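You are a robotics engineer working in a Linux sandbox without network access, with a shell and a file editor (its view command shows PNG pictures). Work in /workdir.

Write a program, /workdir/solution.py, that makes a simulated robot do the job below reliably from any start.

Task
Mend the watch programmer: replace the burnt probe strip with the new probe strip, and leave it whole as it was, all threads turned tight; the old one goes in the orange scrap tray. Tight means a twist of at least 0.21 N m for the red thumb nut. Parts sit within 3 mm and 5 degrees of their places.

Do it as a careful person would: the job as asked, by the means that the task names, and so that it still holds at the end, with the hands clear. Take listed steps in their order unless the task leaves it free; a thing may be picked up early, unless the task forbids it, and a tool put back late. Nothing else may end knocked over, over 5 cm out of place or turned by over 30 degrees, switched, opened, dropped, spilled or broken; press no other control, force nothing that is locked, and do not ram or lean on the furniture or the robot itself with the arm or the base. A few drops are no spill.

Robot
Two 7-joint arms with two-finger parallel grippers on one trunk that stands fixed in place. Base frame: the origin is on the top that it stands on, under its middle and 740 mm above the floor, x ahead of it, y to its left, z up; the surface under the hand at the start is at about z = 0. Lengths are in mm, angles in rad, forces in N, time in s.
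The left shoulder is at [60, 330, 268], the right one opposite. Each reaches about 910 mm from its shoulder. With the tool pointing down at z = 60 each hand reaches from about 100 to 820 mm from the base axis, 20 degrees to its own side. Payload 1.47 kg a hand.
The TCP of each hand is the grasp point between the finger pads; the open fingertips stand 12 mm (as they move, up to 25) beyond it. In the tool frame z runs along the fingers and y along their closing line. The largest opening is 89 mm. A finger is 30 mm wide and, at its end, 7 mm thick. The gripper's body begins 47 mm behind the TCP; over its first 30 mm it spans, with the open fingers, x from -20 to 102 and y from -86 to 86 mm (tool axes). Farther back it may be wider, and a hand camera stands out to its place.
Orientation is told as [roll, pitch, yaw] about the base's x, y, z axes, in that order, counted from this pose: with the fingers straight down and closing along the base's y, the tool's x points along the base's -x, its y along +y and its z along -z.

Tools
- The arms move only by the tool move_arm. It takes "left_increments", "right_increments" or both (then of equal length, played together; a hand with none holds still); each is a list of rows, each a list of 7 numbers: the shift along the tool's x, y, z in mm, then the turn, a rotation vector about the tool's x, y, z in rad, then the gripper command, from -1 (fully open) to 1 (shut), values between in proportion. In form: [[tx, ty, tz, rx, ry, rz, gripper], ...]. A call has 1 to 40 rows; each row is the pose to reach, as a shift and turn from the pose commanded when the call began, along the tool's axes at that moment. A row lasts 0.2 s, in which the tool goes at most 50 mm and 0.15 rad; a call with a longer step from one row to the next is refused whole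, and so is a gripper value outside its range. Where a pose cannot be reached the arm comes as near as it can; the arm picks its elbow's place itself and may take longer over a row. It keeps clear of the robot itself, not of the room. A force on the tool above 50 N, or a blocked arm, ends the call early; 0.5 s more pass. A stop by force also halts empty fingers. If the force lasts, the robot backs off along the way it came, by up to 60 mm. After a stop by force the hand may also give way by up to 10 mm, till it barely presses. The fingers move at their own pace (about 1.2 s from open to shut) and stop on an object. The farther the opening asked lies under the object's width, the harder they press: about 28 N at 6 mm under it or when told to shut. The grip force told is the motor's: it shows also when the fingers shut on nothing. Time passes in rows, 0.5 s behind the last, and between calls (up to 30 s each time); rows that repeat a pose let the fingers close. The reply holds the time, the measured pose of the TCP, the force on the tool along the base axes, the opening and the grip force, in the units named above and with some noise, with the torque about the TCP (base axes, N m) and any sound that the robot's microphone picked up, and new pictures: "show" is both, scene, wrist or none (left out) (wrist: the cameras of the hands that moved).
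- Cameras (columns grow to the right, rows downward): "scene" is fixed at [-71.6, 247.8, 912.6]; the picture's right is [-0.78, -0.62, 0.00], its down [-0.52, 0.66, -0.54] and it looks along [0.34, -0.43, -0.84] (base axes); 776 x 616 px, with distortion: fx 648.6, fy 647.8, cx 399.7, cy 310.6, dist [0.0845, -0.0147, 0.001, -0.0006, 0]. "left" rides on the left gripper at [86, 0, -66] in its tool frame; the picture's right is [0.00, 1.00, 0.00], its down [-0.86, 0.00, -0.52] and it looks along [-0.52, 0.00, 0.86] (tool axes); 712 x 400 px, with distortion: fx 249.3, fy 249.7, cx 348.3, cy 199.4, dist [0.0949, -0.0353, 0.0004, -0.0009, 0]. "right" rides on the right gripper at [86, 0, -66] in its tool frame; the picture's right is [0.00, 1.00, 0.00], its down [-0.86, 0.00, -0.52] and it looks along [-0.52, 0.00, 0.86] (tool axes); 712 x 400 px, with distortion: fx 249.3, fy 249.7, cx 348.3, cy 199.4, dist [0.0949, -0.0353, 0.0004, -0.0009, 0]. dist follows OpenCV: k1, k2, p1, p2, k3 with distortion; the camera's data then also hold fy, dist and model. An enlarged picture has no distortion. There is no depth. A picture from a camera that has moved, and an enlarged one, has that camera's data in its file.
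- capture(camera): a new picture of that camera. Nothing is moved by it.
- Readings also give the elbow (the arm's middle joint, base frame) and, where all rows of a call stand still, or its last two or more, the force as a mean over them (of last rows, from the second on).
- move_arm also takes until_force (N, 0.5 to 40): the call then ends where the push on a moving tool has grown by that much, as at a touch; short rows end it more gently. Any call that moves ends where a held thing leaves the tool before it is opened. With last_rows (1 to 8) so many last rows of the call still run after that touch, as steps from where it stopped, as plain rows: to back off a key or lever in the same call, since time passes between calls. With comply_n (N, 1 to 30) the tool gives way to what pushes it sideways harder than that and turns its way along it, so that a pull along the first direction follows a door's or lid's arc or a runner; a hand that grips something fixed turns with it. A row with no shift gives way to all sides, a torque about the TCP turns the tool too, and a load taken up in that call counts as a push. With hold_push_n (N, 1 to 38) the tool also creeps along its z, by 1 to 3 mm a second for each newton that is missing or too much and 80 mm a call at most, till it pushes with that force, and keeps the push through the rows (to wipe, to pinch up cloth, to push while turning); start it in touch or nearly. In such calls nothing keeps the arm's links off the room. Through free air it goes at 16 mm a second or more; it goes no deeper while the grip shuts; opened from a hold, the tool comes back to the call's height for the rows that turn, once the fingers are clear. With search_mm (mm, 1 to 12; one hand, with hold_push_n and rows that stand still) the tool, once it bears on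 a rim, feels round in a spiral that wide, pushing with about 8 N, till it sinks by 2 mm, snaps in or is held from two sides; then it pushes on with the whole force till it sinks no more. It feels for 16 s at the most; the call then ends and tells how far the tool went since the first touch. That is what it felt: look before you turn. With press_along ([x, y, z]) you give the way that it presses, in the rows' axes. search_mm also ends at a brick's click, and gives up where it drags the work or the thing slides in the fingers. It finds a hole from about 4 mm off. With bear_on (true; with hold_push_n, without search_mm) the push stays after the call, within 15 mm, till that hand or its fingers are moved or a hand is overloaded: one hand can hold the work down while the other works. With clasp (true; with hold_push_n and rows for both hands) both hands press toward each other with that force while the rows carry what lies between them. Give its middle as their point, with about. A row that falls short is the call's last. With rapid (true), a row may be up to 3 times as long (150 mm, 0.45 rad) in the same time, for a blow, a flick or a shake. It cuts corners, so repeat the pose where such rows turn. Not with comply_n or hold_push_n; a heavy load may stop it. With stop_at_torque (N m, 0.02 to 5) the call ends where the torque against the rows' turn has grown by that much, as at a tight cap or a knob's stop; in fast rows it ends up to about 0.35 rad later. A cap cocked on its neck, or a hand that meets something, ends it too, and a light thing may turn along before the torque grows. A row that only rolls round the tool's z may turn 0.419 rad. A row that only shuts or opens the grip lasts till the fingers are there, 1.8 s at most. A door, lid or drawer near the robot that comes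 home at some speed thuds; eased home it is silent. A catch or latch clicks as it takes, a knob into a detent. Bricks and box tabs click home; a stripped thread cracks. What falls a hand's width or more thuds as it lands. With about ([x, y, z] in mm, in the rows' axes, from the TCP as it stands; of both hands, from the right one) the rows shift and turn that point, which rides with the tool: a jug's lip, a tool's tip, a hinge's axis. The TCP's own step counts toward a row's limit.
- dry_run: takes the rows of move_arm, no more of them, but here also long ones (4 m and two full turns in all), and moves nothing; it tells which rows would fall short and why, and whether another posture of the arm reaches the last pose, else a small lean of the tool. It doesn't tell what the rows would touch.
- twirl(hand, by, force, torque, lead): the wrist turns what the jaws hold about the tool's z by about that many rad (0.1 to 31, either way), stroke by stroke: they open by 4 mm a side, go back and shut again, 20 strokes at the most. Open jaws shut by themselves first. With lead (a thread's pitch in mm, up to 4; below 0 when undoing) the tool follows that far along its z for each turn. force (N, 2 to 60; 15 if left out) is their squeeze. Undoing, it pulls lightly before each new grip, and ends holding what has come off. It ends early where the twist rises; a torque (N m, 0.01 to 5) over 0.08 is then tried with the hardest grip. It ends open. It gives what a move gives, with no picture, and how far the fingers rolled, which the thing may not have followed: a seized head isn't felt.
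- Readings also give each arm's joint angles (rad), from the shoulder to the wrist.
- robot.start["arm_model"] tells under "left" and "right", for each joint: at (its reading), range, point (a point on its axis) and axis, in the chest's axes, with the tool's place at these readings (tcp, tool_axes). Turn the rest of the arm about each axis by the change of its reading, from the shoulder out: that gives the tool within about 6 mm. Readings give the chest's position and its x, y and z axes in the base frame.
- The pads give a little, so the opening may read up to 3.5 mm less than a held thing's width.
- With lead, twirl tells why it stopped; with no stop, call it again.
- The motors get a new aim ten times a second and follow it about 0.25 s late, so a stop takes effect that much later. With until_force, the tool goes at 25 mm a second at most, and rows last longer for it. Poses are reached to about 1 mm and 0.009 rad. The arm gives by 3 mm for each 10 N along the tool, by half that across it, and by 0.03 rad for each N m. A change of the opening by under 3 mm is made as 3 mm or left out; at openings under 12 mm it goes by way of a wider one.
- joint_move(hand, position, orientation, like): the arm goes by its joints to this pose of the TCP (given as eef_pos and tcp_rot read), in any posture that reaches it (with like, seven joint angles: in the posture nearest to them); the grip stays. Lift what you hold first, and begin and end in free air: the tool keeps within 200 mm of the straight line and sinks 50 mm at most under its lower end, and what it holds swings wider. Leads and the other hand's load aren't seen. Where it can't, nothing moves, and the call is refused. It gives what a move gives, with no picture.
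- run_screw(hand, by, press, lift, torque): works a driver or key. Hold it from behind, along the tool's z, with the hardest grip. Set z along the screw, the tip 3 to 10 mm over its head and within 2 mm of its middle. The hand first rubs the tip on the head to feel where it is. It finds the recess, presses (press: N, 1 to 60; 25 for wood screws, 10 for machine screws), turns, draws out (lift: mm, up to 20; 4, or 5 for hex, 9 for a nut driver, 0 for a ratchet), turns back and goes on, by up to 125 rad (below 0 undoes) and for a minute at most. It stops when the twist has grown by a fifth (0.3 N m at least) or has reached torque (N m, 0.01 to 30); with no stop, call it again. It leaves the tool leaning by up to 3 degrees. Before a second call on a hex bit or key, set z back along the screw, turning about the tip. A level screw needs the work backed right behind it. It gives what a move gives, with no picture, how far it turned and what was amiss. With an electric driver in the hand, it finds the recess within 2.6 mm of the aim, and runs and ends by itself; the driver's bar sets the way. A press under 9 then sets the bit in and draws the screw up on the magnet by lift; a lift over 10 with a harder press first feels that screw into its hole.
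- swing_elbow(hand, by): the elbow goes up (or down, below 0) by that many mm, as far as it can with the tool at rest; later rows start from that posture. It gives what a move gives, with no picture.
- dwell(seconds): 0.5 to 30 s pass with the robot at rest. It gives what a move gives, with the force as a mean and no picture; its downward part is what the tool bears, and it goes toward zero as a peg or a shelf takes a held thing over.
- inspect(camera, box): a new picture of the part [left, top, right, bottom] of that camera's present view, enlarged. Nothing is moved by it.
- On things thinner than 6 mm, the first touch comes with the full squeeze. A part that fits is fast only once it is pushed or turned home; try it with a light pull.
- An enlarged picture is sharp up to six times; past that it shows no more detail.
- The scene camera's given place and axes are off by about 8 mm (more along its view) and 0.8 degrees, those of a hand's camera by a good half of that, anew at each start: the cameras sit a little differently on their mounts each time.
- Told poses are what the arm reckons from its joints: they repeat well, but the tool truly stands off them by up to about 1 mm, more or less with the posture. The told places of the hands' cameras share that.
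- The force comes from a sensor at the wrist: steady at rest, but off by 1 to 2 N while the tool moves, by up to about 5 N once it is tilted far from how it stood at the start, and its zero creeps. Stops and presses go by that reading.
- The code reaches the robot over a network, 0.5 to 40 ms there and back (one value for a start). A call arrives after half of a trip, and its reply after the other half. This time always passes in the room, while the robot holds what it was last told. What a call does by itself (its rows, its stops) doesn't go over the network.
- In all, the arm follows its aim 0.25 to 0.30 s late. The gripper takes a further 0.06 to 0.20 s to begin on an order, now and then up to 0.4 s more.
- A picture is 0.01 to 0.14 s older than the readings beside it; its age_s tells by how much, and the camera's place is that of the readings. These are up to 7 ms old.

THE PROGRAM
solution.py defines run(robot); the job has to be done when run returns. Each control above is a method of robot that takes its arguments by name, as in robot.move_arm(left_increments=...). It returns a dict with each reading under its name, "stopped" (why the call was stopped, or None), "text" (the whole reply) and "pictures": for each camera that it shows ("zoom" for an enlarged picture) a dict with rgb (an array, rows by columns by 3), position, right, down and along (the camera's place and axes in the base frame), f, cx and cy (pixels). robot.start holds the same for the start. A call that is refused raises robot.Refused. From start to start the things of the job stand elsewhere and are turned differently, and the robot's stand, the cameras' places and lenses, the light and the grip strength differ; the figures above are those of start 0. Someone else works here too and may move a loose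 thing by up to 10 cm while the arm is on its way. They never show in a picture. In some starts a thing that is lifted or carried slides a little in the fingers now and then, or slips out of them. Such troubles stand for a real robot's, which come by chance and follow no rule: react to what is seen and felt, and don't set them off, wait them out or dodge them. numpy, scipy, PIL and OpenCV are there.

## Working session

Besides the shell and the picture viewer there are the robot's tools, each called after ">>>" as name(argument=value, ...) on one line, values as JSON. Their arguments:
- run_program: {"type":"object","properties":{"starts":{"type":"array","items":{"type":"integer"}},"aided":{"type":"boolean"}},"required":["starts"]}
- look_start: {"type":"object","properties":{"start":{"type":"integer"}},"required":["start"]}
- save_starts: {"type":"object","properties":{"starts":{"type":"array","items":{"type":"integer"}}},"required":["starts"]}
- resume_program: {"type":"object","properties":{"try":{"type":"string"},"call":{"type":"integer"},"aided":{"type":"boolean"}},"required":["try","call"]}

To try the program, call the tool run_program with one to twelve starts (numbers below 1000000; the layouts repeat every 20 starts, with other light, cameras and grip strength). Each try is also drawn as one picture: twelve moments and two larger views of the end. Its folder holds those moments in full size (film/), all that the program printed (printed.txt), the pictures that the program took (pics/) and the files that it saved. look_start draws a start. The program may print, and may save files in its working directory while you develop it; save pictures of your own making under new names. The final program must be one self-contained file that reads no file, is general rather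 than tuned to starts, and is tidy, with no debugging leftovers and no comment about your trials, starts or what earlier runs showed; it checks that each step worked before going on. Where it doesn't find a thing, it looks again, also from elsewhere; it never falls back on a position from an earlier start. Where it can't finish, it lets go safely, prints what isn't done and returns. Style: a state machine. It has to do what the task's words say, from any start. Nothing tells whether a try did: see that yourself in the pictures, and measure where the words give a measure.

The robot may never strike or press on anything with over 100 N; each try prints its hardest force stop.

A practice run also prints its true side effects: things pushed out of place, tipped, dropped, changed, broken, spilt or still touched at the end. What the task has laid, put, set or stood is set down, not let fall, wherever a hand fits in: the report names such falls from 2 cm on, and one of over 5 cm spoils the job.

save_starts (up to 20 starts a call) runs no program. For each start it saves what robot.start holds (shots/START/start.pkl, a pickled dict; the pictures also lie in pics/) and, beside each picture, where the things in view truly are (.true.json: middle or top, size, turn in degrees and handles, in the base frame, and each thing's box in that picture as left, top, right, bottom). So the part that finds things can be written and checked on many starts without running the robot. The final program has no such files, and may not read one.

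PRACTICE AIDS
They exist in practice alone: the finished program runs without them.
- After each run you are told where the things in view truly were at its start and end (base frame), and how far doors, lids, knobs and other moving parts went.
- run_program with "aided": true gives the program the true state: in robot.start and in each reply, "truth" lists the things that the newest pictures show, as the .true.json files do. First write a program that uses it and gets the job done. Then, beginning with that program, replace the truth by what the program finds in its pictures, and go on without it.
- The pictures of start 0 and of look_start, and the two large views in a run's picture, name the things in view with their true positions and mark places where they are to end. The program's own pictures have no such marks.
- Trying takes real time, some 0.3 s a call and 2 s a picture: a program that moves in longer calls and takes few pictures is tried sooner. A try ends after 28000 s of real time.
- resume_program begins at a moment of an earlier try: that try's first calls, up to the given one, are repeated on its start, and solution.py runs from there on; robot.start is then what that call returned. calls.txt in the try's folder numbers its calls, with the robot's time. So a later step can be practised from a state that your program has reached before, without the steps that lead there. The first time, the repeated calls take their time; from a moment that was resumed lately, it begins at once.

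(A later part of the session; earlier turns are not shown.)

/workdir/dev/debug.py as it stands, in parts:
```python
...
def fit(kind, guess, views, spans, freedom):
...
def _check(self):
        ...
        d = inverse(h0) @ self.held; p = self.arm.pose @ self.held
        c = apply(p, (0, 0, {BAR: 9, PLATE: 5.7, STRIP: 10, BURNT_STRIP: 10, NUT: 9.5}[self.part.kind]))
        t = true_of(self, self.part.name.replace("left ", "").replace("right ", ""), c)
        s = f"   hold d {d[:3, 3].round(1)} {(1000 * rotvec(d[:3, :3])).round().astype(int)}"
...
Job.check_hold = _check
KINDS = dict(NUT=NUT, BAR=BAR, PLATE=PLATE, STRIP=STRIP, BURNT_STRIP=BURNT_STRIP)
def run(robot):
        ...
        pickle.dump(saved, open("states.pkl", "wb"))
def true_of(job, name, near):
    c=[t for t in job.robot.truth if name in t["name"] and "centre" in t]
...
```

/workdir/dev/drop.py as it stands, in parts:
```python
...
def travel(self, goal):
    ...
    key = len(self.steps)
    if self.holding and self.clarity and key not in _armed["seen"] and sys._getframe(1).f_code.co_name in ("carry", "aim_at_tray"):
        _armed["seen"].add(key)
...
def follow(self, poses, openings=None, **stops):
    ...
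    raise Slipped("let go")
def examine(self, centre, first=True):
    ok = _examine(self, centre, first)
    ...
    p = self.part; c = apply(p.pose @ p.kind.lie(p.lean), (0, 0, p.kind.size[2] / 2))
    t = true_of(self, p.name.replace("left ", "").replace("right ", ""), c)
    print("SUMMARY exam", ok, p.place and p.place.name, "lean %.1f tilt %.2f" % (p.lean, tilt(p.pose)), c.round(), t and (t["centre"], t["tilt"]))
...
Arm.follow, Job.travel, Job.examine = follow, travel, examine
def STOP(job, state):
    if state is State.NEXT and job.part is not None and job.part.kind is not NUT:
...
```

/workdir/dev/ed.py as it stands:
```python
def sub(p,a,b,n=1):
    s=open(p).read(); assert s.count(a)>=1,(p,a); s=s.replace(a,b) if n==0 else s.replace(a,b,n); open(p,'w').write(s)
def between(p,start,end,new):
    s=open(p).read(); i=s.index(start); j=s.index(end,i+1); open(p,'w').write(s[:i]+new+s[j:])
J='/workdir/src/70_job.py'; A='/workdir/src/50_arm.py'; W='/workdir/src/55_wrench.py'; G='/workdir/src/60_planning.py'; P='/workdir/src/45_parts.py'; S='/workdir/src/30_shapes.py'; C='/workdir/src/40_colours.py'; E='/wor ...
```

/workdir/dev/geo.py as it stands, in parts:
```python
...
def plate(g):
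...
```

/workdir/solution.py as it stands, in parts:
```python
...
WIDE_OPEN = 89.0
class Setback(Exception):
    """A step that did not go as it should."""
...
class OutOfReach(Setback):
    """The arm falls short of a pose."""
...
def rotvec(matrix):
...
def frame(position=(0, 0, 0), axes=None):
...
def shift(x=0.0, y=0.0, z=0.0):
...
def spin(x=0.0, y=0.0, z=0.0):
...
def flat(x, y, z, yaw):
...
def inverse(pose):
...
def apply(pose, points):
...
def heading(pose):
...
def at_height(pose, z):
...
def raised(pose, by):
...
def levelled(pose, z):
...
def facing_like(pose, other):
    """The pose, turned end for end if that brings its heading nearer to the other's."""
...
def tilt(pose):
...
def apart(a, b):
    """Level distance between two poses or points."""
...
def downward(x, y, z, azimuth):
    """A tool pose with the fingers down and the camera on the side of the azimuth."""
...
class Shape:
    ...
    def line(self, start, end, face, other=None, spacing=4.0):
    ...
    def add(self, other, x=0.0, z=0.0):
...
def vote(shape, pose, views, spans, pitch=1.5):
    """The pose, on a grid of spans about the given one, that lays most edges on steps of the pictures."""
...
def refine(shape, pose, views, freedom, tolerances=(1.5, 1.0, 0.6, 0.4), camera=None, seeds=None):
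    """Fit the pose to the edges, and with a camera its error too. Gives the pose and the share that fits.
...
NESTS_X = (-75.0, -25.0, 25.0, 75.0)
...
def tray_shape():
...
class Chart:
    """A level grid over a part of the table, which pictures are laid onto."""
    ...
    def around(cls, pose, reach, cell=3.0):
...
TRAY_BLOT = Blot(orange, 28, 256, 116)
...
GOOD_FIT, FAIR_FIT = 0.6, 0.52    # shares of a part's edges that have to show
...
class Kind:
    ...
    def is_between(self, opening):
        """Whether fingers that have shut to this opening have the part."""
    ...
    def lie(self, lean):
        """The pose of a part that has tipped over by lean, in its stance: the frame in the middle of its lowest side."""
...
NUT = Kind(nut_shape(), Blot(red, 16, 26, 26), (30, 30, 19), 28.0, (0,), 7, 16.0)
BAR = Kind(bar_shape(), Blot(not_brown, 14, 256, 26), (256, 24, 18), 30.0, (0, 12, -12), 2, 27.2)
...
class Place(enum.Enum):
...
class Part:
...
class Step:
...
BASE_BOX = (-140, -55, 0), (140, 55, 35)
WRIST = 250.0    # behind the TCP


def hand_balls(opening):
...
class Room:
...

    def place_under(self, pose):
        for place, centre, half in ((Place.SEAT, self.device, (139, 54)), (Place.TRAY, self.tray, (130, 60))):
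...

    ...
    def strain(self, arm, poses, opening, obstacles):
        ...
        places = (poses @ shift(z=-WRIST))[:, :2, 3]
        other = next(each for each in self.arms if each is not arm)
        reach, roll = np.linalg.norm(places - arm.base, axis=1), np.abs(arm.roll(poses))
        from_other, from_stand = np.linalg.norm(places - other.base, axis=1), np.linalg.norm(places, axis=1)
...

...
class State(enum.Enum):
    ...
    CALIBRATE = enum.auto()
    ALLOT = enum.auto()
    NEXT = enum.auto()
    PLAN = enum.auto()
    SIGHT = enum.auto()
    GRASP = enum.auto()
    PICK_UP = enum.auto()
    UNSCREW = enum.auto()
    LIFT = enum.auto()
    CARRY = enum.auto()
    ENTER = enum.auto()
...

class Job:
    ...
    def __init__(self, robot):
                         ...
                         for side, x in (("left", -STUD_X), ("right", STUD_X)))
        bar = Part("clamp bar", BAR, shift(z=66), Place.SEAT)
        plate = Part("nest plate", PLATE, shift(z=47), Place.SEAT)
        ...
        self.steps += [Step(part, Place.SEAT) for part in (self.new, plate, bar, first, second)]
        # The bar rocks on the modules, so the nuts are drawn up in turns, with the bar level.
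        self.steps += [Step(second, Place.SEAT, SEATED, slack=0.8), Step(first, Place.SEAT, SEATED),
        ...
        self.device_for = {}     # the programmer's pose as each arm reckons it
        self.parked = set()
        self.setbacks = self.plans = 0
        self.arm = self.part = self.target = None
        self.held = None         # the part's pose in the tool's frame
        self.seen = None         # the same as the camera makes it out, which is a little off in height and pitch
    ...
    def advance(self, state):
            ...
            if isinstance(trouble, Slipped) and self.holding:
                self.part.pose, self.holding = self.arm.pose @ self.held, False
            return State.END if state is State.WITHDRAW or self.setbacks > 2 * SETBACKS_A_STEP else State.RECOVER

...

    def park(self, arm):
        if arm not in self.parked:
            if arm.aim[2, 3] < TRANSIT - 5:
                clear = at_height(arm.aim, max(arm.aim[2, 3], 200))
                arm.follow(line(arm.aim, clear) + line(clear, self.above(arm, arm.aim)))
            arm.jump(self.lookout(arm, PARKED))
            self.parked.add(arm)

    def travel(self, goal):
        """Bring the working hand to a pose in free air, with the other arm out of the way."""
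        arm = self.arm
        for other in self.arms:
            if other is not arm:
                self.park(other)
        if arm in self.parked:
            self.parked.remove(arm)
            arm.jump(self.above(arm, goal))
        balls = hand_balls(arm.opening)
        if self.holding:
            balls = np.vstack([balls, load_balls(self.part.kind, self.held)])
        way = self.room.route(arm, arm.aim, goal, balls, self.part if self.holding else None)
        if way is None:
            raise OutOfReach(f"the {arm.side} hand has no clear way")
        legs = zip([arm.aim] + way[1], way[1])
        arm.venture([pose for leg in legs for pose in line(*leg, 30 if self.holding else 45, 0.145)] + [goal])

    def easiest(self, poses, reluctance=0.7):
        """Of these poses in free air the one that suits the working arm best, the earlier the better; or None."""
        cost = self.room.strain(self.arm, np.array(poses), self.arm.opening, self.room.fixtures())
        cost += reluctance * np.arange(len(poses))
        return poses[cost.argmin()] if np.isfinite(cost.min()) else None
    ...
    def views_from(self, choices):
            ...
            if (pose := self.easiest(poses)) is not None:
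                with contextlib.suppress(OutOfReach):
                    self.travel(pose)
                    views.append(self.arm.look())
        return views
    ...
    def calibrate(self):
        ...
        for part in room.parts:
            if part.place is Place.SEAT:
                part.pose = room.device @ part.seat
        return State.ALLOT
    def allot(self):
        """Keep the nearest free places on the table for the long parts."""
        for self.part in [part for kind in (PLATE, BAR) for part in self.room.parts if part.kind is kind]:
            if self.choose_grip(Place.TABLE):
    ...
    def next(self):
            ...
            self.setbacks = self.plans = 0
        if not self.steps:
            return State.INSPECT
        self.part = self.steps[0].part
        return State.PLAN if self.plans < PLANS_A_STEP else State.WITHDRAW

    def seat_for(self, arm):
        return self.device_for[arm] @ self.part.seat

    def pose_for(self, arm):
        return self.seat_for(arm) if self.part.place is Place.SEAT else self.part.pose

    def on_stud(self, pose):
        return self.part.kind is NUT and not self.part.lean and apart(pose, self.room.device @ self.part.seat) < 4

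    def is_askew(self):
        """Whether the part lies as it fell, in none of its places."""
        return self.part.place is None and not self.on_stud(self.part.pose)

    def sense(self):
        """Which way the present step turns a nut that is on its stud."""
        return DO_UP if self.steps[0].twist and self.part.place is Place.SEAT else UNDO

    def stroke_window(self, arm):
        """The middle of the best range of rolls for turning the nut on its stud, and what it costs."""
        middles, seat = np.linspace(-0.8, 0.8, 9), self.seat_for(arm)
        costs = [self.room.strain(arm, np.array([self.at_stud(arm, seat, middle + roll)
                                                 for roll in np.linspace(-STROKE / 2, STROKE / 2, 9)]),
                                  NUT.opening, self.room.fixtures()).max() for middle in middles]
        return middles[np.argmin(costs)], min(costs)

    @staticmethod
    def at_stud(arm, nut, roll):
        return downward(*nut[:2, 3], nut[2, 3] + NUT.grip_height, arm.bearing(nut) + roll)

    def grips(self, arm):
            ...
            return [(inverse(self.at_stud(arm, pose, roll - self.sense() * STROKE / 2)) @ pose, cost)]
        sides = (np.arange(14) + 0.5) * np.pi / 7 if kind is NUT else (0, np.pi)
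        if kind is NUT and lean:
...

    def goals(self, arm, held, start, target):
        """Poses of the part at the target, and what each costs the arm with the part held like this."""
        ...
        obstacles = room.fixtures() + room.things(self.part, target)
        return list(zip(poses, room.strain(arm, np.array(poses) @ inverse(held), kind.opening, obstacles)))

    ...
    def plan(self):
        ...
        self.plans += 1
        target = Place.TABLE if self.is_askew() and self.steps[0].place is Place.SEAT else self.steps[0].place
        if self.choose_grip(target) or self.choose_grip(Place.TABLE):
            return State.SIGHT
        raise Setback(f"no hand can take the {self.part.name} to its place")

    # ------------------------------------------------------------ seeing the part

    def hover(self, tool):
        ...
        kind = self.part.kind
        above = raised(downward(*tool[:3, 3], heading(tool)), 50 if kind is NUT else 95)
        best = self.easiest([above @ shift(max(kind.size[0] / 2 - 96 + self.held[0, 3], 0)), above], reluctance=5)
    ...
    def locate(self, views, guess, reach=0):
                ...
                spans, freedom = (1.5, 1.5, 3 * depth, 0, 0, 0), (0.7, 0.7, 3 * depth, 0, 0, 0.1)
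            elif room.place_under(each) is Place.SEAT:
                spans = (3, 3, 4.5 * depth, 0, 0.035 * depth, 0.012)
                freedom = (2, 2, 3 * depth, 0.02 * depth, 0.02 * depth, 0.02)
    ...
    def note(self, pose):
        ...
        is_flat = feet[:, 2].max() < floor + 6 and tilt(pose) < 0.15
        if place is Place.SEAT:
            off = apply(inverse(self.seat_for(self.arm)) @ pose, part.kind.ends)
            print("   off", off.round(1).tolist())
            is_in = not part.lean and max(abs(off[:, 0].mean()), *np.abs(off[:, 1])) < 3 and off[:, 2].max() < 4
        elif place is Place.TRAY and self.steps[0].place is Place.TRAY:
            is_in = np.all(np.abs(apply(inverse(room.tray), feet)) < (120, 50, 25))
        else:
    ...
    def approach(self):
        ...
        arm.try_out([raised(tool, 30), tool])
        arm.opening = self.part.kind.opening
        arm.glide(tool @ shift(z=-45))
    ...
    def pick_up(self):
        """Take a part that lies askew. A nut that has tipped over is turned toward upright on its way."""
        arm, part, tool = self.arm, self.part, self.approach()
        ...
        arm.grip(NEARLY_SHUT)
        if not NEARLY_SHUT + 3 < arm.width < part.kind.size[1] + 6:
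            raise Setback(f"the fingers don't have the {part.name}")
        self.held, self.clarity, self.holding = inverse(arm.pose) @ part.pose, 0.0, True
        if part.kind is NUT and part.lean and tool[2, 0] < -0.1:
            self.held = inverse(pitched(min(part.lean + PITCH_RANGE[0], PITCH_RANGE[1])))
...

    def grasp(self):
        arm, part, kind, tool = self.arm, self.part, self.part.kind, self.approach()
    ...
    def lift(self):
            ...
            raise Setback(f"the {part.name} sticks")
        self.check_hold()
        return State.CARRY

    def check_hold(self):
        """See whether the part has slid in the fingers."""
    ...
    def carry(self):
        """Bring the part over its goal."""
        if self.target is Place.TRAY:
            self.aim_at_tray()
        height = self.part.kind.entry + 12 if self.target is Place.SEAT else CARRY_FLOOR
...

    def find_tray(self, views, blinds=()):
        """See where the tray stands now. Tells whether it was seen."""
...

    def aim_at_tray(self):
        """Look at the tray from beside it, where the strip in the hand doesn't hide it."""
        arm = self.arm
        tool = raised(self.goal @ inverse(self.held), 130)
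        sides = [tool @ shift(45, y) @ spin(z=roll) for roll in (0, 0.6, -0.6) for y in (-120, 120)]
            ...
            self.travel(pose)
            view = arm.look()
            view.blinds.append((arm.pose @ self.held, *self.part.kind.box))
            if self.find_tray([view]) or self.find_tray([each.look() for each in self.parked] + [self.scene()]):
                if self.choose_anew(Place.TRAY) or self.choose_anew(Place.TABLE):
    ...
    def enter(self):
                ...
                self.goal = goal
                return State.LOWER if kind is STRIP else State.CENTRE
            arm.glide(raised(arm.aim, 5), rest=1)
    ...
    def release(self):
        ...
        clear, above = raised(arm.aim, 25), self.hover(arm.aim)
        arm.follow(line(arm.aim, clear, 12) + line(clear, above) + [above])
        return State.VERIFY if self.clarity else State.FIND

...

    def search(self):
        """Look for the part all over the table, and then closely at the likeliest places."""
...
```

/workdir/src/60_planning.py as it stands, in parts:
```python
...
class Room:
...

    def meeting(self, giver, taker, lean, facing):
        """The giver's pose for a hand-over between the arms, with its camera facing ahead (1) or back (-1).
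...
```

```bash
cd /workdir; cat > /tmp/e.py <<'E'
exec(open('/workdir/dev/ed.py').read())
K='/workdir/src/47_seek.py'
s=open(G).read(); s=s[:s.index('    def meeting(')]+'''    def meeting(self, giver, grip):
        """The giver's pose for a hand-over between the arms, where grip is the taker's pose in its tool's frame.

        Both tools tilt alike, each with its wrist toward its own arm.
        """
        taker, side = self.other(giver), np.sign(giver.base[1])
        offers = np.array([flat(x, 0, z, yaw) @ spin(x=-side * tilt(grip) / 2) @ downward(0, 0, 0, facing)
                           for x in (280, 340) for z in range(180, 460, 40) for yaw in (-0.3, 0, 0.3)
                           for facing in (0, np.pi)])
        offers = offers[(offers @ grip)[:, 2, 2] < 0.3]
        cost = offers[:, 2, 3] / 100 + sum(self.strain(arm, poses @ shift(z=back), WIDE_OPEN, self.fixtures())
                                           for arm, poses in ((giver, offers), (taker, offers @ grip))
                                           for back in (0, -STAND_OFF))
        if np.isinf(cost.min()):
            raise OutOfReach("there is no room for a hand-over")
        return offers[cost.argmin()]
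'''; open(G,'w').write(s)
sub(G,'''        other = next(each for each in self.arms if each is not arm)
''','''        other = self.other(arm)
''')
sub(G,'''    def place_under(''','''    def other(self, arm):
        return self.arms[arm is self.arms[0]]

    def place_under(''')
sub(G,"WRIST = 250.0    # behind the TCP\n","WRIST = 250.0    # behind the TCP\nHANDS_APART, STAND_OFF = 70.0, 120.0    # in a hand-over: along the part, and before they meet\n")

# ---- job
sub(J,'''    ALLOT = enum.auto()
    NEXT = enum.auto()
''','''    ALLOT = enum.auto()
    NEXT = enum.auto()
    COUNT = enum.auto()
''')
sub(J,'''    PICK_UP = enum.auto()
''','''    PICK_UP = enum.auto()
    DRAG = enum.auto()
    TURN_OVER = enum.auto()
''')
between(J,'''        bar = Part("clamp bar"''','''        # The bar rocks''','''        self.bar = bar = Part("clamp bar", BAR, shift(z=66), Place.SEAT)
        self.plate = plate = Part("nest plate", PLATE, shift(z=47), Place.SEAT)
        burnt = Part("burnt probe strip", BURNT_STRIP, shift(z=35), Place.SEAT)
        self.new = Part("new probe strip", STRIP, shift(z=35), Place.TABLE)
        self.modules = [Part(f"watch module {k}", MODULE, shift(x, 0, 8), Place.SEAT, plate)
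                        for k, x in enumerate(NESTS_X, 1)]
        self.room = Room(self.arms, [first, second, bar, plate, burnt, self.new, *self.modules])
        self.steps = [Step(part, Place.TABLE) for part in (first, second, bar, plate)] + [Step(burnt, Place.TRAY)]
        self.steps += [Step(part, Place.SEAT) for part in (self.new, plate, bar, first, second)]
''')
sub(J,'''        self.parked = set()
''','''        self.parked = set()
        self.lost = []           # parts that have to be looked for
        self.shaken = False      # whether something has fallen since the modules were last seen in their nests
''')
sub(J,'''                self.part.pose, self.holding = self.arm.pose @ self.held, False
            return State.END''','''                self.part.pose, self.holding, self.shaken = self.arm.pose @ self.held, False, True
                if self.part is self.plate:
                    self.plate.kind = BARE_PLATE
            return State.END''')
between(J,'    def park(self, arm):','    def easiest(','''    def park(self, arm):
        if arm not in self.parked:
            if arm.aim[2, 3] < TRANSIT - 5:
                clear = at_height(arm.aim, max(arm.aim[2, 3], 200))
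                with contextlib.suppress(OutOfReach):
                    arm.follow(line(arm.aim, clear) + line(clear, self.above(arm, arm.aim)))
            arm.jump(self.lookout(arm, PARKED))
            self.parked.add(arm)

    def travel(self, goal):
        """Bring the working hand to a pose in free air, with the other arm out of the way."""
        self.park(self.room.other(self.arm))
        if self.arm.is_wound_up and not self.holding:
            self.park(self.arm)
        self.steer(self.arm, goal)

    def steer(self, arm, goal):
        if arm in self.parked:
            self.parked.remove(arm)
            arm.jump(self.above(arm, goal))
        load, balls = self.part if self.holding and arm is self.arm else None, hand_balls(arm.opening)
        if load:
            balls = np.vstack([balls, load_balls(load.kind, self.held)])
        way = self.room.route(arm, arm.aim, goal, balls, load)
        if way is None:
            raise OutOfReach(f"the {arm.side} hand has no clear way")
        legs = zip([arm.aim] + way[1], way[1])
        arm.venture([pose for leg in legs for pose in line(*leg, 30 if load else 45, 0.145)] + [goal])

''')
sub(J,'''            if part.place is Place.SEAT:
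                part.pose = room.device''','''            if part.place is Place.SEAT and not part.carrier:
                part.pose = room.device''')
sub(J,'''        for self.part in [part for kind in (PLATE, BAR) for part in self.room.parts if part.kind is kind]:''','''        for self.part in (self.plate, self.bar):''')
between(J,'''        if not self.steps:
            return State.INSPECT''','''    def pose_for(''','''        if not self.steps:
            return State.INSPECT
        self.part = self.lost[0] if self.lost else self.steps[0].part
        if self.lost:
            return State.FIND
        if self.shaken and self.bar.place is Place.TABLE and self.part.place and not self.part.carrier:
            return State.COUNT
        return State.PLAN if self.plans < PLANS_A_STEP else State.WITHDRAW

    def count(self):
        """See whether the modules lie in their nests. Those that don't go back there by way of the table."""
        self.part = plate = self.plate
        views = self.survey_near(plate.pose)
        pose, share = fit(BARE_PLATE, self.pose_for(self.arm), views, (3, 3, 0, 0, 0, 0.02), (2, 2, 0, 0, 0, 0.02))
        if share < FAIR_FIT:
            raise Setback(f"the {plate.name} isn't where it was")
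        for module in self.modules:
            module.pose = pose @ module.seat
            seen, share = fit(MODULE, module.pose, views, (1.5, 1.5, 0, 0, 0, 0), (2, 2, 2, 0.1, 0.1, 0.1))
            off = inverse(module.pose) @ seen
            print("   nest %.2f" % share, off[:3, 3], rotvec(off[:3, :3]))
            if share < FAIR_FIT or np.abs(off[:3, 3]).max() > 2.2 or np.linalg.norm(rotvec(off[:3, :3])) > 0.08:
                module.place = None
                self.lost.append(module)
        self.steps[:0] = [Step(module, place) for place in (Place.TABLE, Place.SEAT) for module in self.lost]
        plate.pose, plate.kind, self.shaken = pose, BARE_PLATE if self.lost else PLATE, bool(self.lost)
        for module in () if self.lost else self.modules:
            module.pose = None
        return State.NEXT

    def seat_for(self, arm):
        return (self.part.carrier.pose if self.part.carrier else self.device_for[arm]) @ self.part.seat

''')
between(J,'''        sides = (np.arange(14)''','''    def goals(''','''        sides = (np.arange(14) + 0.5) * np.pi / 7 if kind is NUT else np.arange(4 if kind is MODULE and lean else 2) * np.pi / (2 if kind is MODULE and lean else 1)
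        if kind.is_small and lean:
            ways = [(spin(z=side) @ pitched(PITCH_RANGE[0]), 0) for side in (sides if lean > HEAD_DOWN else [0])]
            ways += [(spin(z=side) @ shift(x) @ pitched(0), 5 + abs(x)) for side in np.arange(24) * np.pi / 12
                     for x in (0, 7, -7)]
        else:
            places, height = kind.grip_places, kind.grip_height
            if self.is_askew() and not kind.is_small:
                places = np.array([0, 20, -20, 40, -40]) + HANDS_APART / 2 * bool(self.part.needs_turning_over)
                height = max(height, 26.0 * bool(lean))
            ways = [(spin(z=side) @ shift(x, 0, height) @ spin(x=np.pi), 0.4 * rank)
                    for side in sides for rank, x in enumerate(places)]
        place = self.room.place_under(pose)
        at = None if place is Place.SEAT and self.part.place is not Place.SEAT else place
        obstacles = self.room.fixtures() + self.room.things(self.part, at)
        strains = self.room.strain(arm, np.array([pose @ way for way, _ in ways]), self.part.opening, obstacles)
        return [(inverse(way), cost + strain) for (way, cost), strain in zip(ways, strains)]

''')
sub(J,"inverse(held), kind.opening, obstacles)))","inverse(held), self.part.opening, obstacles)))")
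sub(J,"self.part.kind.opening","self.part.opening",0)
sub(J,'''        target = Place.TABLE if self.is_askew() and self.steps[0].place is Place.SEAT else self.steps[0].place
        if self.choose_grip(target) or self.choose_grip(Place.TABLE):
            return State.SIGHT
''','''        target = Place.TABLE if self.is_askew() and self.steps[0].place is Place.SEAT else self.steps[0].place
        if self.choose_grip(target) or self.choose_grip(Place.TABLE):
            return State.SIGHT
        if self.part.place is not Place.SEAT:
            return State.DRAG
''')
sub(J,"50 if kind is NUT else 95","50 if kind.is_small else 95")
sub(J,"            elif room.place_under(each) is Place.SEAT:\n","            elif each[2, 3] > TRAY_FLOOR + 2:\n")
sub(J,'''        if place is Place.SEAT:
            off = apply(inverse(self.seat_for(self.arm)) @ pose, part.kind.ends)
            print("   off", off.round(1).tolist())
''','''        off = apply(inverse(self.seat_for(self.arm)) @ pose, part.kind.ends)
        if place is Place.SEAT or np.abs(off.mean(0)).max() < 5:
            place = Place.SEAT
            print("   off", off.round(1).tolist())
''')
sub(J,'''        if part.kind is NUT and part.lean and tool[2, 0] < -0.1:''','''        if part.kind.is_small and part.lean and tool[2, 0] < -0.1:''')
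sub(J,'''"""Take a part that lies askew. A nut that has tipped over is turned toward upright on its way."""''','''"""Take a part that lies askew. A small one that has tipped over is turned toward upright on its way."""''')
sub(J,"part.kind.size[1] + 6:","part.kind.size[1] + 10:")
sub(J,'''    def grasp(self):''','''    def drag(self):
        """Draw a part that the fingers don't get round into the open."""
        ways = [(*self.room.drags(arm, self.part), arm) for arm in self.arms]
        cost, start, end, self.arm = min(ways, key=lambda way: way[0])
        if np.isinf(cost):
            raise Setback(f"no hand gets at the {self.part.name}")
        arm = self.arm
        self.travel(raised(start, 50))
        arm.grip(0)
        arm.sink(start[2, 3] - 12, step=2, force=3)
        arm.aim = arm.pose
        arm.follow(line(arm.aim, at_height(end, arm.aim[2, 3]), step=3), hold_push_n=6, until_force=20)
        arm.aim = arm.pose
        arm.glide(raised(arm.aim, 60))
        arm.grip(self.part.opening)
        return State.FIND

    def turn_over(self):
        """Hand a long part that has tipped over to the other arm, which takes it from its top."""
        giver, taker, part = self.arm, self.room.other(self.arm), self.part
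        body, back = self.held @ part.kind.lie(part.lean), shift(z=-STAND_OFF)
        grip = body @ shift(z=part.kind.grip_height) @ spin(x=np.pi, z=0) @ spin(z=np.pi * (body[0, 0] > 0))
        grip[0, 3] = -HANDS_APART
        offer = self.room.meeting(giver, grip)
        self.travel(offer @ back)
        taker.opening = part.kind.size[1] + 30
        self.steer(taker, offer @ grip @ back)
        giver.settle(offer)
        try:
            taker.settle(giver.pose @ grip @ shift(z=-50))
            if taker.glide(giver.pose @ grip, step=4, until_force=7):
                raise Setback(f"the {taker.side} fingers meet the {part.name}")
            taker.grip(part.kind.squeeze)
            if not part.kind.is_between(taker.width):
                raise Setback(f"the {taker.side} fingers don't get the {part.name}")
            self.arm, self.held, part.lean = taker, inverse(grip) @ body, 0.0
        finally:
            free = self.room.other(self.arm)
            free.grip(part.kind.size[1] + 30)
            free.glide(free.aim @ back, step=25)
        self.park(giver)
        if not self.choose_anew(Place.TABLE):
            raise Setback(f"there is no room to lay the {part.name} down")
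        return State.CARRY

    def grasp(self):''')
sub(J,'''        self.check_hold()
        return State.CARRY

    def check_hold''','''        self.check_hold()
        return State.TURN_OVER if part.needs_turning_over and not self.setbacks > SETBACKS_A_STEP else State.CARRY

    def check_hold''')
sub(J,"return State.LOWER if kind is STRIP else State.CENTRE","return State.CENTRE if kind.entry > STUD_NECK else State.LOWER")
between(J,'''        if self.target is Place.TRAY:
            self.aim_at_tray()''','''    def find_tray(''','''        self.bring()
        if self.target is Place.TRAY and not self.is_over_tray():
            self.aim_at_tray()
            self.bring()
        return State.ENTER if self.target is Place.SEAT else State.LOWER

    def bring(self):
        height = self.part.kind.entry + 12 if self.target is Place.SEAT else CARRY_FLOOR
        height = TRAY_BOX[1][2] + MARGIN if self.target is Place.TRAY else height
        self.travel(raised(self.goal, height) @ inverse(self.held))
        self.check_hold()

    def held_view(self):
        view = self.arm.look()
        view.blinds.append((self.arm.pose @ self.held @ self.part.kind.lie(self.part.lean), *self.part.kind.box))
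        return view

    def is_over_tray(self):
        """Whether the tray's rim shows all round the part in the hand."""
        _, share = self.fit_tray(self.room.tray, self.held_view())
        print("   over tray %.2f" % share)
        return share > 0.5

    @staticmethod
    def fit_tray(guess, view):
        shape = tray_shape()
        guess = vote(shape, guess, [view], (12, 12, 0, 0, 0, 0.08), pitch=3)
        return refine(shape, guess, [view], (5, 5, 1, 0, 0, 0.05), (3, 2, 1.5, 1))

''')
between(J,'''    def find_tray(''','''    def aim_at_tray(''','''    def find_tray(self, views):
        """See where the tray stands now. Tells whether it was seen."""
        room = self.room
        score, spot = TRAY_BLOT.find(views, Chart.around(room.tray, 300))
        if score > 0.45:
            pose, share = self.fit_tray(spot, views[0])
            room.tray = levelled(pose if share > 0.5 else spot, 0)
            print("   tray", round(score, 2), round(share, 2), room.tray[:2, 3], heading(room.tray))
        return score > 0.45

''')
sub(J,'''            view = arm.look()
            view.blinds.append((arm.pose @ self.held, *self.part.kind.box))
            if self.find_tray([view]) or''','''            if self.find_tray([self.held_view()]) or''')
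sub(J,'''        """Look at the tray from beside it, where the strip in the hand doesn't hide it."""
        arm = self.arm
''','''        """Look for the tray from beside its place, where the strip in the hand doesn't hide it."""
''')
sub(J,'''        arm.follow(line(arm.aim, clear, 12) + line(clear, above) + [above])
''','''        with contextlib.suppress(OutOfReach):
            arm.follow(line(arm.aim, clear, 12) + line(clear, above) + [above])
''')
between(J,'''    def examine(''','''    def search(''','''    def survey_near(self, centre):
        """Views of a place from all round, by the arm that suits it."""
        last = self.arm
        self.arm = min(self.arms, key=lambda arm: abs(apart(centre, arm.base) - 330) + 60 * (arm is not last))
        return self.views_round(centre, np.array(ALL_ROUND) + 0.15 * (self.setbacks - 1))

    def examine(self, centre, first=True):
        """Look at a place from all round. Tells whether the part is near there, and notes how it lies."""
        part, room, views = self.part, self.room, self.survey_near(centre)
        if len(views) < 2:
            return False
        kind, volume = part.kind, room.volume(centre, views, part)
        ways = list(seek_small(kind, volume) if kind.is_small else seek_long(kind, volume, self.seat_for(self.arm)))
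        for each in sorted(ways, key=lambda way: -way[0])[:3]: print("   way", round(each[0]), room.likelihood(part.kind, *each[1:]), each[1][:3, 3], round(np.degrees(heading(each[1]))), round(tilt(each[1]), 2), round(each[2], 1))
        if not ways:
            return False
        _, stance, part.lean = max(ways, key=lambda way: way[0] * room.likelihood(kind, *way[1:]))
        self.note(stance if part.lean else facing_like(stance, part.pose))
        self.lost = [each for each in self.lost if each is not part]
        return self.examine(stance, first=False) if first and apart(stance, centre) > 80 else True

    def find(self):
        """Look for the part round where it was last. A fallen plate may have strewn its modules over the table."""
        if self.part.kind is BARE_PLATE:
            self.room.map_table(self.overview(LOOKOUTS[0]))
        return State.NEXT if self.examine(self.part.pose) else State.SEARCH

''')
sub(D,"BURNT_STRIP=BURNT_STRIP)","BURNT_STRIP=BURNT_STRIP, MODULE=MODULE, BARE_PLATE=BARE_PLATE)")
sub(D,"NUT: 9.5}","NUT: 9.5, MODULE: 5.5, BARE_PLATE: 5.7}")
sub(D,'''self.part.name.replace("left ", "").replace("right ", "")''','''tname(self.part)''')
sub(D,"def true_of(",'''def tname(part): return "watch module" if part.carrier else part.name.replace("left ", "").replace("right ", "")
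def true_of(''')
sub('/workdir/dev/drop.py','''p.name.replace("left ", "").replace("right ", "")''','tname(p)')
s=open('/workdir/dev/drop.py').read(); s=s[:s.index('def STOP(')].replace('("carry", "aim_at_tray")','("bring",)'); open('/workdir/dev/drop.py','w').write(s)
E
python3 /tmp/e.py; ./build.sh dev/debug.py dev/drop.py; python3 -m pyflakes solution.py 2>/dev/null | head; sed -n '/^def job_at/,/^def view_of/p' dev/peek.py
```

```text
def job_at(run,n):
    st=states(run); n=max(k for k in st if k<=n)
    class U(pickle.Unpickler):
        def persistent_load(s,k): return None if k=='R' else eval(k,globals())
        def find_class(s,m,name): return globals()[name] if name in globals() and not m.startswith('numpy') else super().find_class(m,name)
    return U(io.BytesIO(st[n])).load()[0]
def view_of(run,name,job,width=None):
```

```bash
cd /workdir && wc -l src/*.py && cat build.sh && cat dev/debug.py dev/drop.py && ls runs | tail -20
```

```text
    31 src/00_header.py
   104 src/10_frames.py
   242 src/20_edges.py
   102 src/30_shapes.py
   167 src/40_colours.py
   164 src/45_parts.py
   135 src/47_seek.py
   164 src/50_arm.py
    98 src/55_wrench.py
   228 src/60_planning.py
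   848 src/70_job.py
  2283 total
#!/bin/bash
# usage: build.sh [extra files...]
cd /workdir; cat src/*.py "$@" > solution.py && python3 -c "import solution"


# ======== development wrapper
import pickle, io, time
np.set_printoptions(precision=2, suppress=True, linewidth=200)
RESUME = None
STOP = None
class Counting:
    def __init__(s, r): s.__dict__.update(r=r, n=0, clock=0, truth=[], last=None)
    def __getattr__(s, k):
        v = getattr(s.r, k)
        if k in ("start", "Refused"): return v
        def f(**kw):
            s.n += 1
            rep = v(**kw); s.clock = rep.get("clock", s.clock)
            if rep.get("truth"):
                for t in rep["truth"]:
                    if t["name"] in ("leaflet", "orange scrap tray") and "centre" in t:
                        o = s.__dict__.setdefault("was", {}).get(t["name"], t["centre"]); s.was[t["name"]] = t["centre"]
                        if np.linalg.norm(np.subtract(o, t["centre"])) > 3: print("   !! MOVED", s.n, t["name"], o, t["centre"])
                s.truth = rep["truth"]
            t = rep.get("text", "")
            for l in t.split("\n"):
                if "sound" in l or "out of reach" in l or ("fall short" in l): print("   !!", s.n, l[:170])
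            if rep.get("stopped") and "as was asked" not in rep["stopped"]: print("   !!", s.n, rep["stopped"][:150])
            return rep
        return f
_fit = fit
def fit(kind, guess, views, spans, freedom):
    p, sh = _fit(kind, guess, views, spans, freedom)
    d = inverse(guess) @ p
    print("   fit %.2f" % sh, d[:3, 3].round(1), (1000 * rotvec(d[:3, :3])).round().astype(int), "at", p[:3, 3].round(1))
    return p, sh
_cal = calibrate
def calibrate(views, guess, camera):
    p, sh = _cal(views, guess, camera)
    print("   cal %.2f n=%d" % (sh, len(views)), camera.error[:3], (1000 * camera.error[3:]).round(), p[:2, 3], "%.4f" % heading(p))
    return p, sh
_tighten = Wrench.turn
def _turn(self, angle, step=0.4, **stops):
    r0 = self.arm.roll(self.arm.aim); s = _tighten(self, angle, step, **stops)
    LOG.append(f"{self.arm.roll(self.arm.aim) - r0:.2f}:{self.arm.torque[2]:.2f}:{np.linalg.norm(self.arm.force[:2]):.0f}" if abs(angle) > 0.06 else f"{self.arm.torque[2]:.2f}")
    return s
LOG = []
Wrench.turn = _turn
_ch = Job.check_hold
def _check(self):
    h0 = self.held.copy()
    try: _ch(self)
    finally:
        d = inverse(h0) @ self.held; p = self.arm.pose @ self.held
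        c = apply(p, (0, 0, {BAR: 9, PLATE: 5.7, STRIP: 10, BURNT_STRIP: 10, NUT: 9.5, MODULE: 5.5, BARE_PLATE: 5.7}[self.part.kind]))
        t = true_of(self, tname(self.part), c)
        s = f"   hold d {d[:3, 3].round(1)} {(1000 * rotvec(d[:3, :3])).round().astype(int)}"
        if t: s += f" | true-est {((np.array(t['centre']) - c) @ self.arm.pose[:3, :3]).round(1)} span {t['foot_top_z'][1] - t['foot_top_z'][0]:.0f} est tilt {1000 * tilt(p):.0f}"
        print(s)
Job.check_hold = _check
KINDS = dict(NUT=NUT, BAR=BAR, PLATE=PLATE, STRIP=STRIP, BURNT_STRIP=BURNT_STRIP, MODULE=MODULE, BARE_PLATE=BARE_PLATE)
def run(robot):
    import sys, traceback
    out = sys.stdout; sys.stdout = open("log.txt", "w", buffering=1)
    try: _run(robot)
    except Exception: traceback.print_exc(file=sys.stdout)
    finally:
        sys.stdout.close(); sys.stdout = out
        L = [l.strip()[:110] for l in open("log.txt") if any(k in l for k in ("Setback", "MOVED", "Error", "SUMMARY"))]
        print("\n".join(L[-1:]))
def _run(robot):
    R = Counting(robot)
    class P(pickle.Pickler):
        def persistent_id(s, o):
            if o is R: return "R"
            if isinstance(o, Kind): return [k for k, v in KINDS.items() if v is o][0]
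            if isinstance(o, enum.Enum): return type(o).__name__ + "." + o.name
            if isinstance(o, View): return "None"
            if isinstance(o, type) and o.__module__ == Job.__module__: return o.__name__
    class U(pickle.Unpickler):
        def persistent_load(s, k): return R if k == "R" else eval(k)
    saved = {}
    if RESUME:
        job, state = U(io.BytesIO(pickle.load(open(f"/workdir/runs/{RESUME[0]}/states.pkl", "rb"))[RESUME[1]])).load()
        R.n = RESUME[1]
        if "prepare" in globals(): state = prepare(job, state) or state
    else:
        job, state = Job(R), State.SURVEY
    try:
        while state is not State.END:
            b = io.BytesIO(); P(b).dump((job, state)); saved[R.n] = b.getvalue()
            extra = ""
            if state is State.SIGHT:
                extra = f"{job.arm.side} tool {inverse(job.held)[:2, 3].round()} roll {job.arm.roll(job.pose_for(job.arm) @ inverse(job.held)):.1f} -> {job.target.name} {job.goal[:2, 3].round()} {np.degrees(heading(job.goal)):.0f} roll {job.arm.roll(job.goal @ inverse(job.held)):.1f}"
            if state not in (State.NEXT, State.PLAN): print(f"[{R.n} {R.clock:.0f}s] {state.name} {job.part.name if job.part and state is State.SIGHT else ''} {extra}")
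            if STOP and STOP(job, state): break
            state = job.advance(state)
            if LOG: print("   turns", " ".join(LOG)); LOG.clear()
        print("SUMMARY calls", R.n, "clock", round(R.clock), "left", [str(s) for s in job.steps][:1])
    finally:
        pickle.dump(saved, open("states.pkl", "wb"))
def tname(part): return "watch module" if part.carrier else part.name.replace("left ", "").replace("right ", "")
def true_of(job, name, near):
    c=[t for t in job.robot.truth if name in t["name"] and "centre" in t]
    return min(c,key=lambda t:np.linalg.norm(np.array(t["centre"])-near)) if c else None

# ---- practice only: let go of the part somewhere on a carry, to exercise the recovery
import random
DROP_CHANCE = 0.4
DROP_ONLY = None
_follow, _travel, _examine = Arm.follow, Job.travel, Job.examine
_armed = {}
def travel(self, goal):
    if "rng" not in _armed: _armed.update(rng=random.Random(int(abs(self.room.device[0, 3] * 1e4)) + SEED), seen=set())
    key = len(self.steps)
    if self.holding and self.clarity and key not in _armed["seen"] and sys._getframe(1).f_code.co_name in ("bring",):
        _armed["seen"].add(key)
        if _armed["rng"].random() < DROP_CHANCE and (DROP_ONLY is None or self.part.kind in DROP_ONLY): _armed["job"] = self
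    _travel(self, goal)
def follow(self, poses, openings=None, **stops):
    job = _armed.pop("job", None)
    if job is None: return _follow(self, poses, openings, **stops)
    k = _armed["rng"].randrange(len(poses) - 1)
    _follow(self, poses[:k + 2], ([self.opening] * k + [self.width + 8] * 2))
    print("SUMMARY drop", job.part.name, "to", job.target.name, "row", k, "of", len(poses), "foot", (inverse(job.room.device) @ poses[k] @ job.held)[:3, 3].round())
    raise Slipped("let go")
def examine(self, centre, first=True):
    ok = _examine(self, centre, first)
    if not first: return ok
    p = self.part; c = apply(p.pose @ p.kind.lie(p.lean), (0, 0, p.kind.size[2] / 2))
    t = true_of(self, tname(p), c)
    print("SUMMARY exam", ok, p.place and p.place.name, "lean %.1f tilt %.2f" % (p.lean, tilt(p.pose)), c.round(), t and (t["centre"], t["tilt"]))
    return ok
import sys
SEED = 0
Arm.follow, Job.travel, Job.examine = follow, travel, examine
033_start14
033_start15
033_start16
033_start17
033_start19
033_start2
033_start8
033_start9
034_start1
034_start7
035_start0
035_start10
035_start2
035_start3
035_start4
035_start5
035_start6
035_start7
035_start8
035_start9
```

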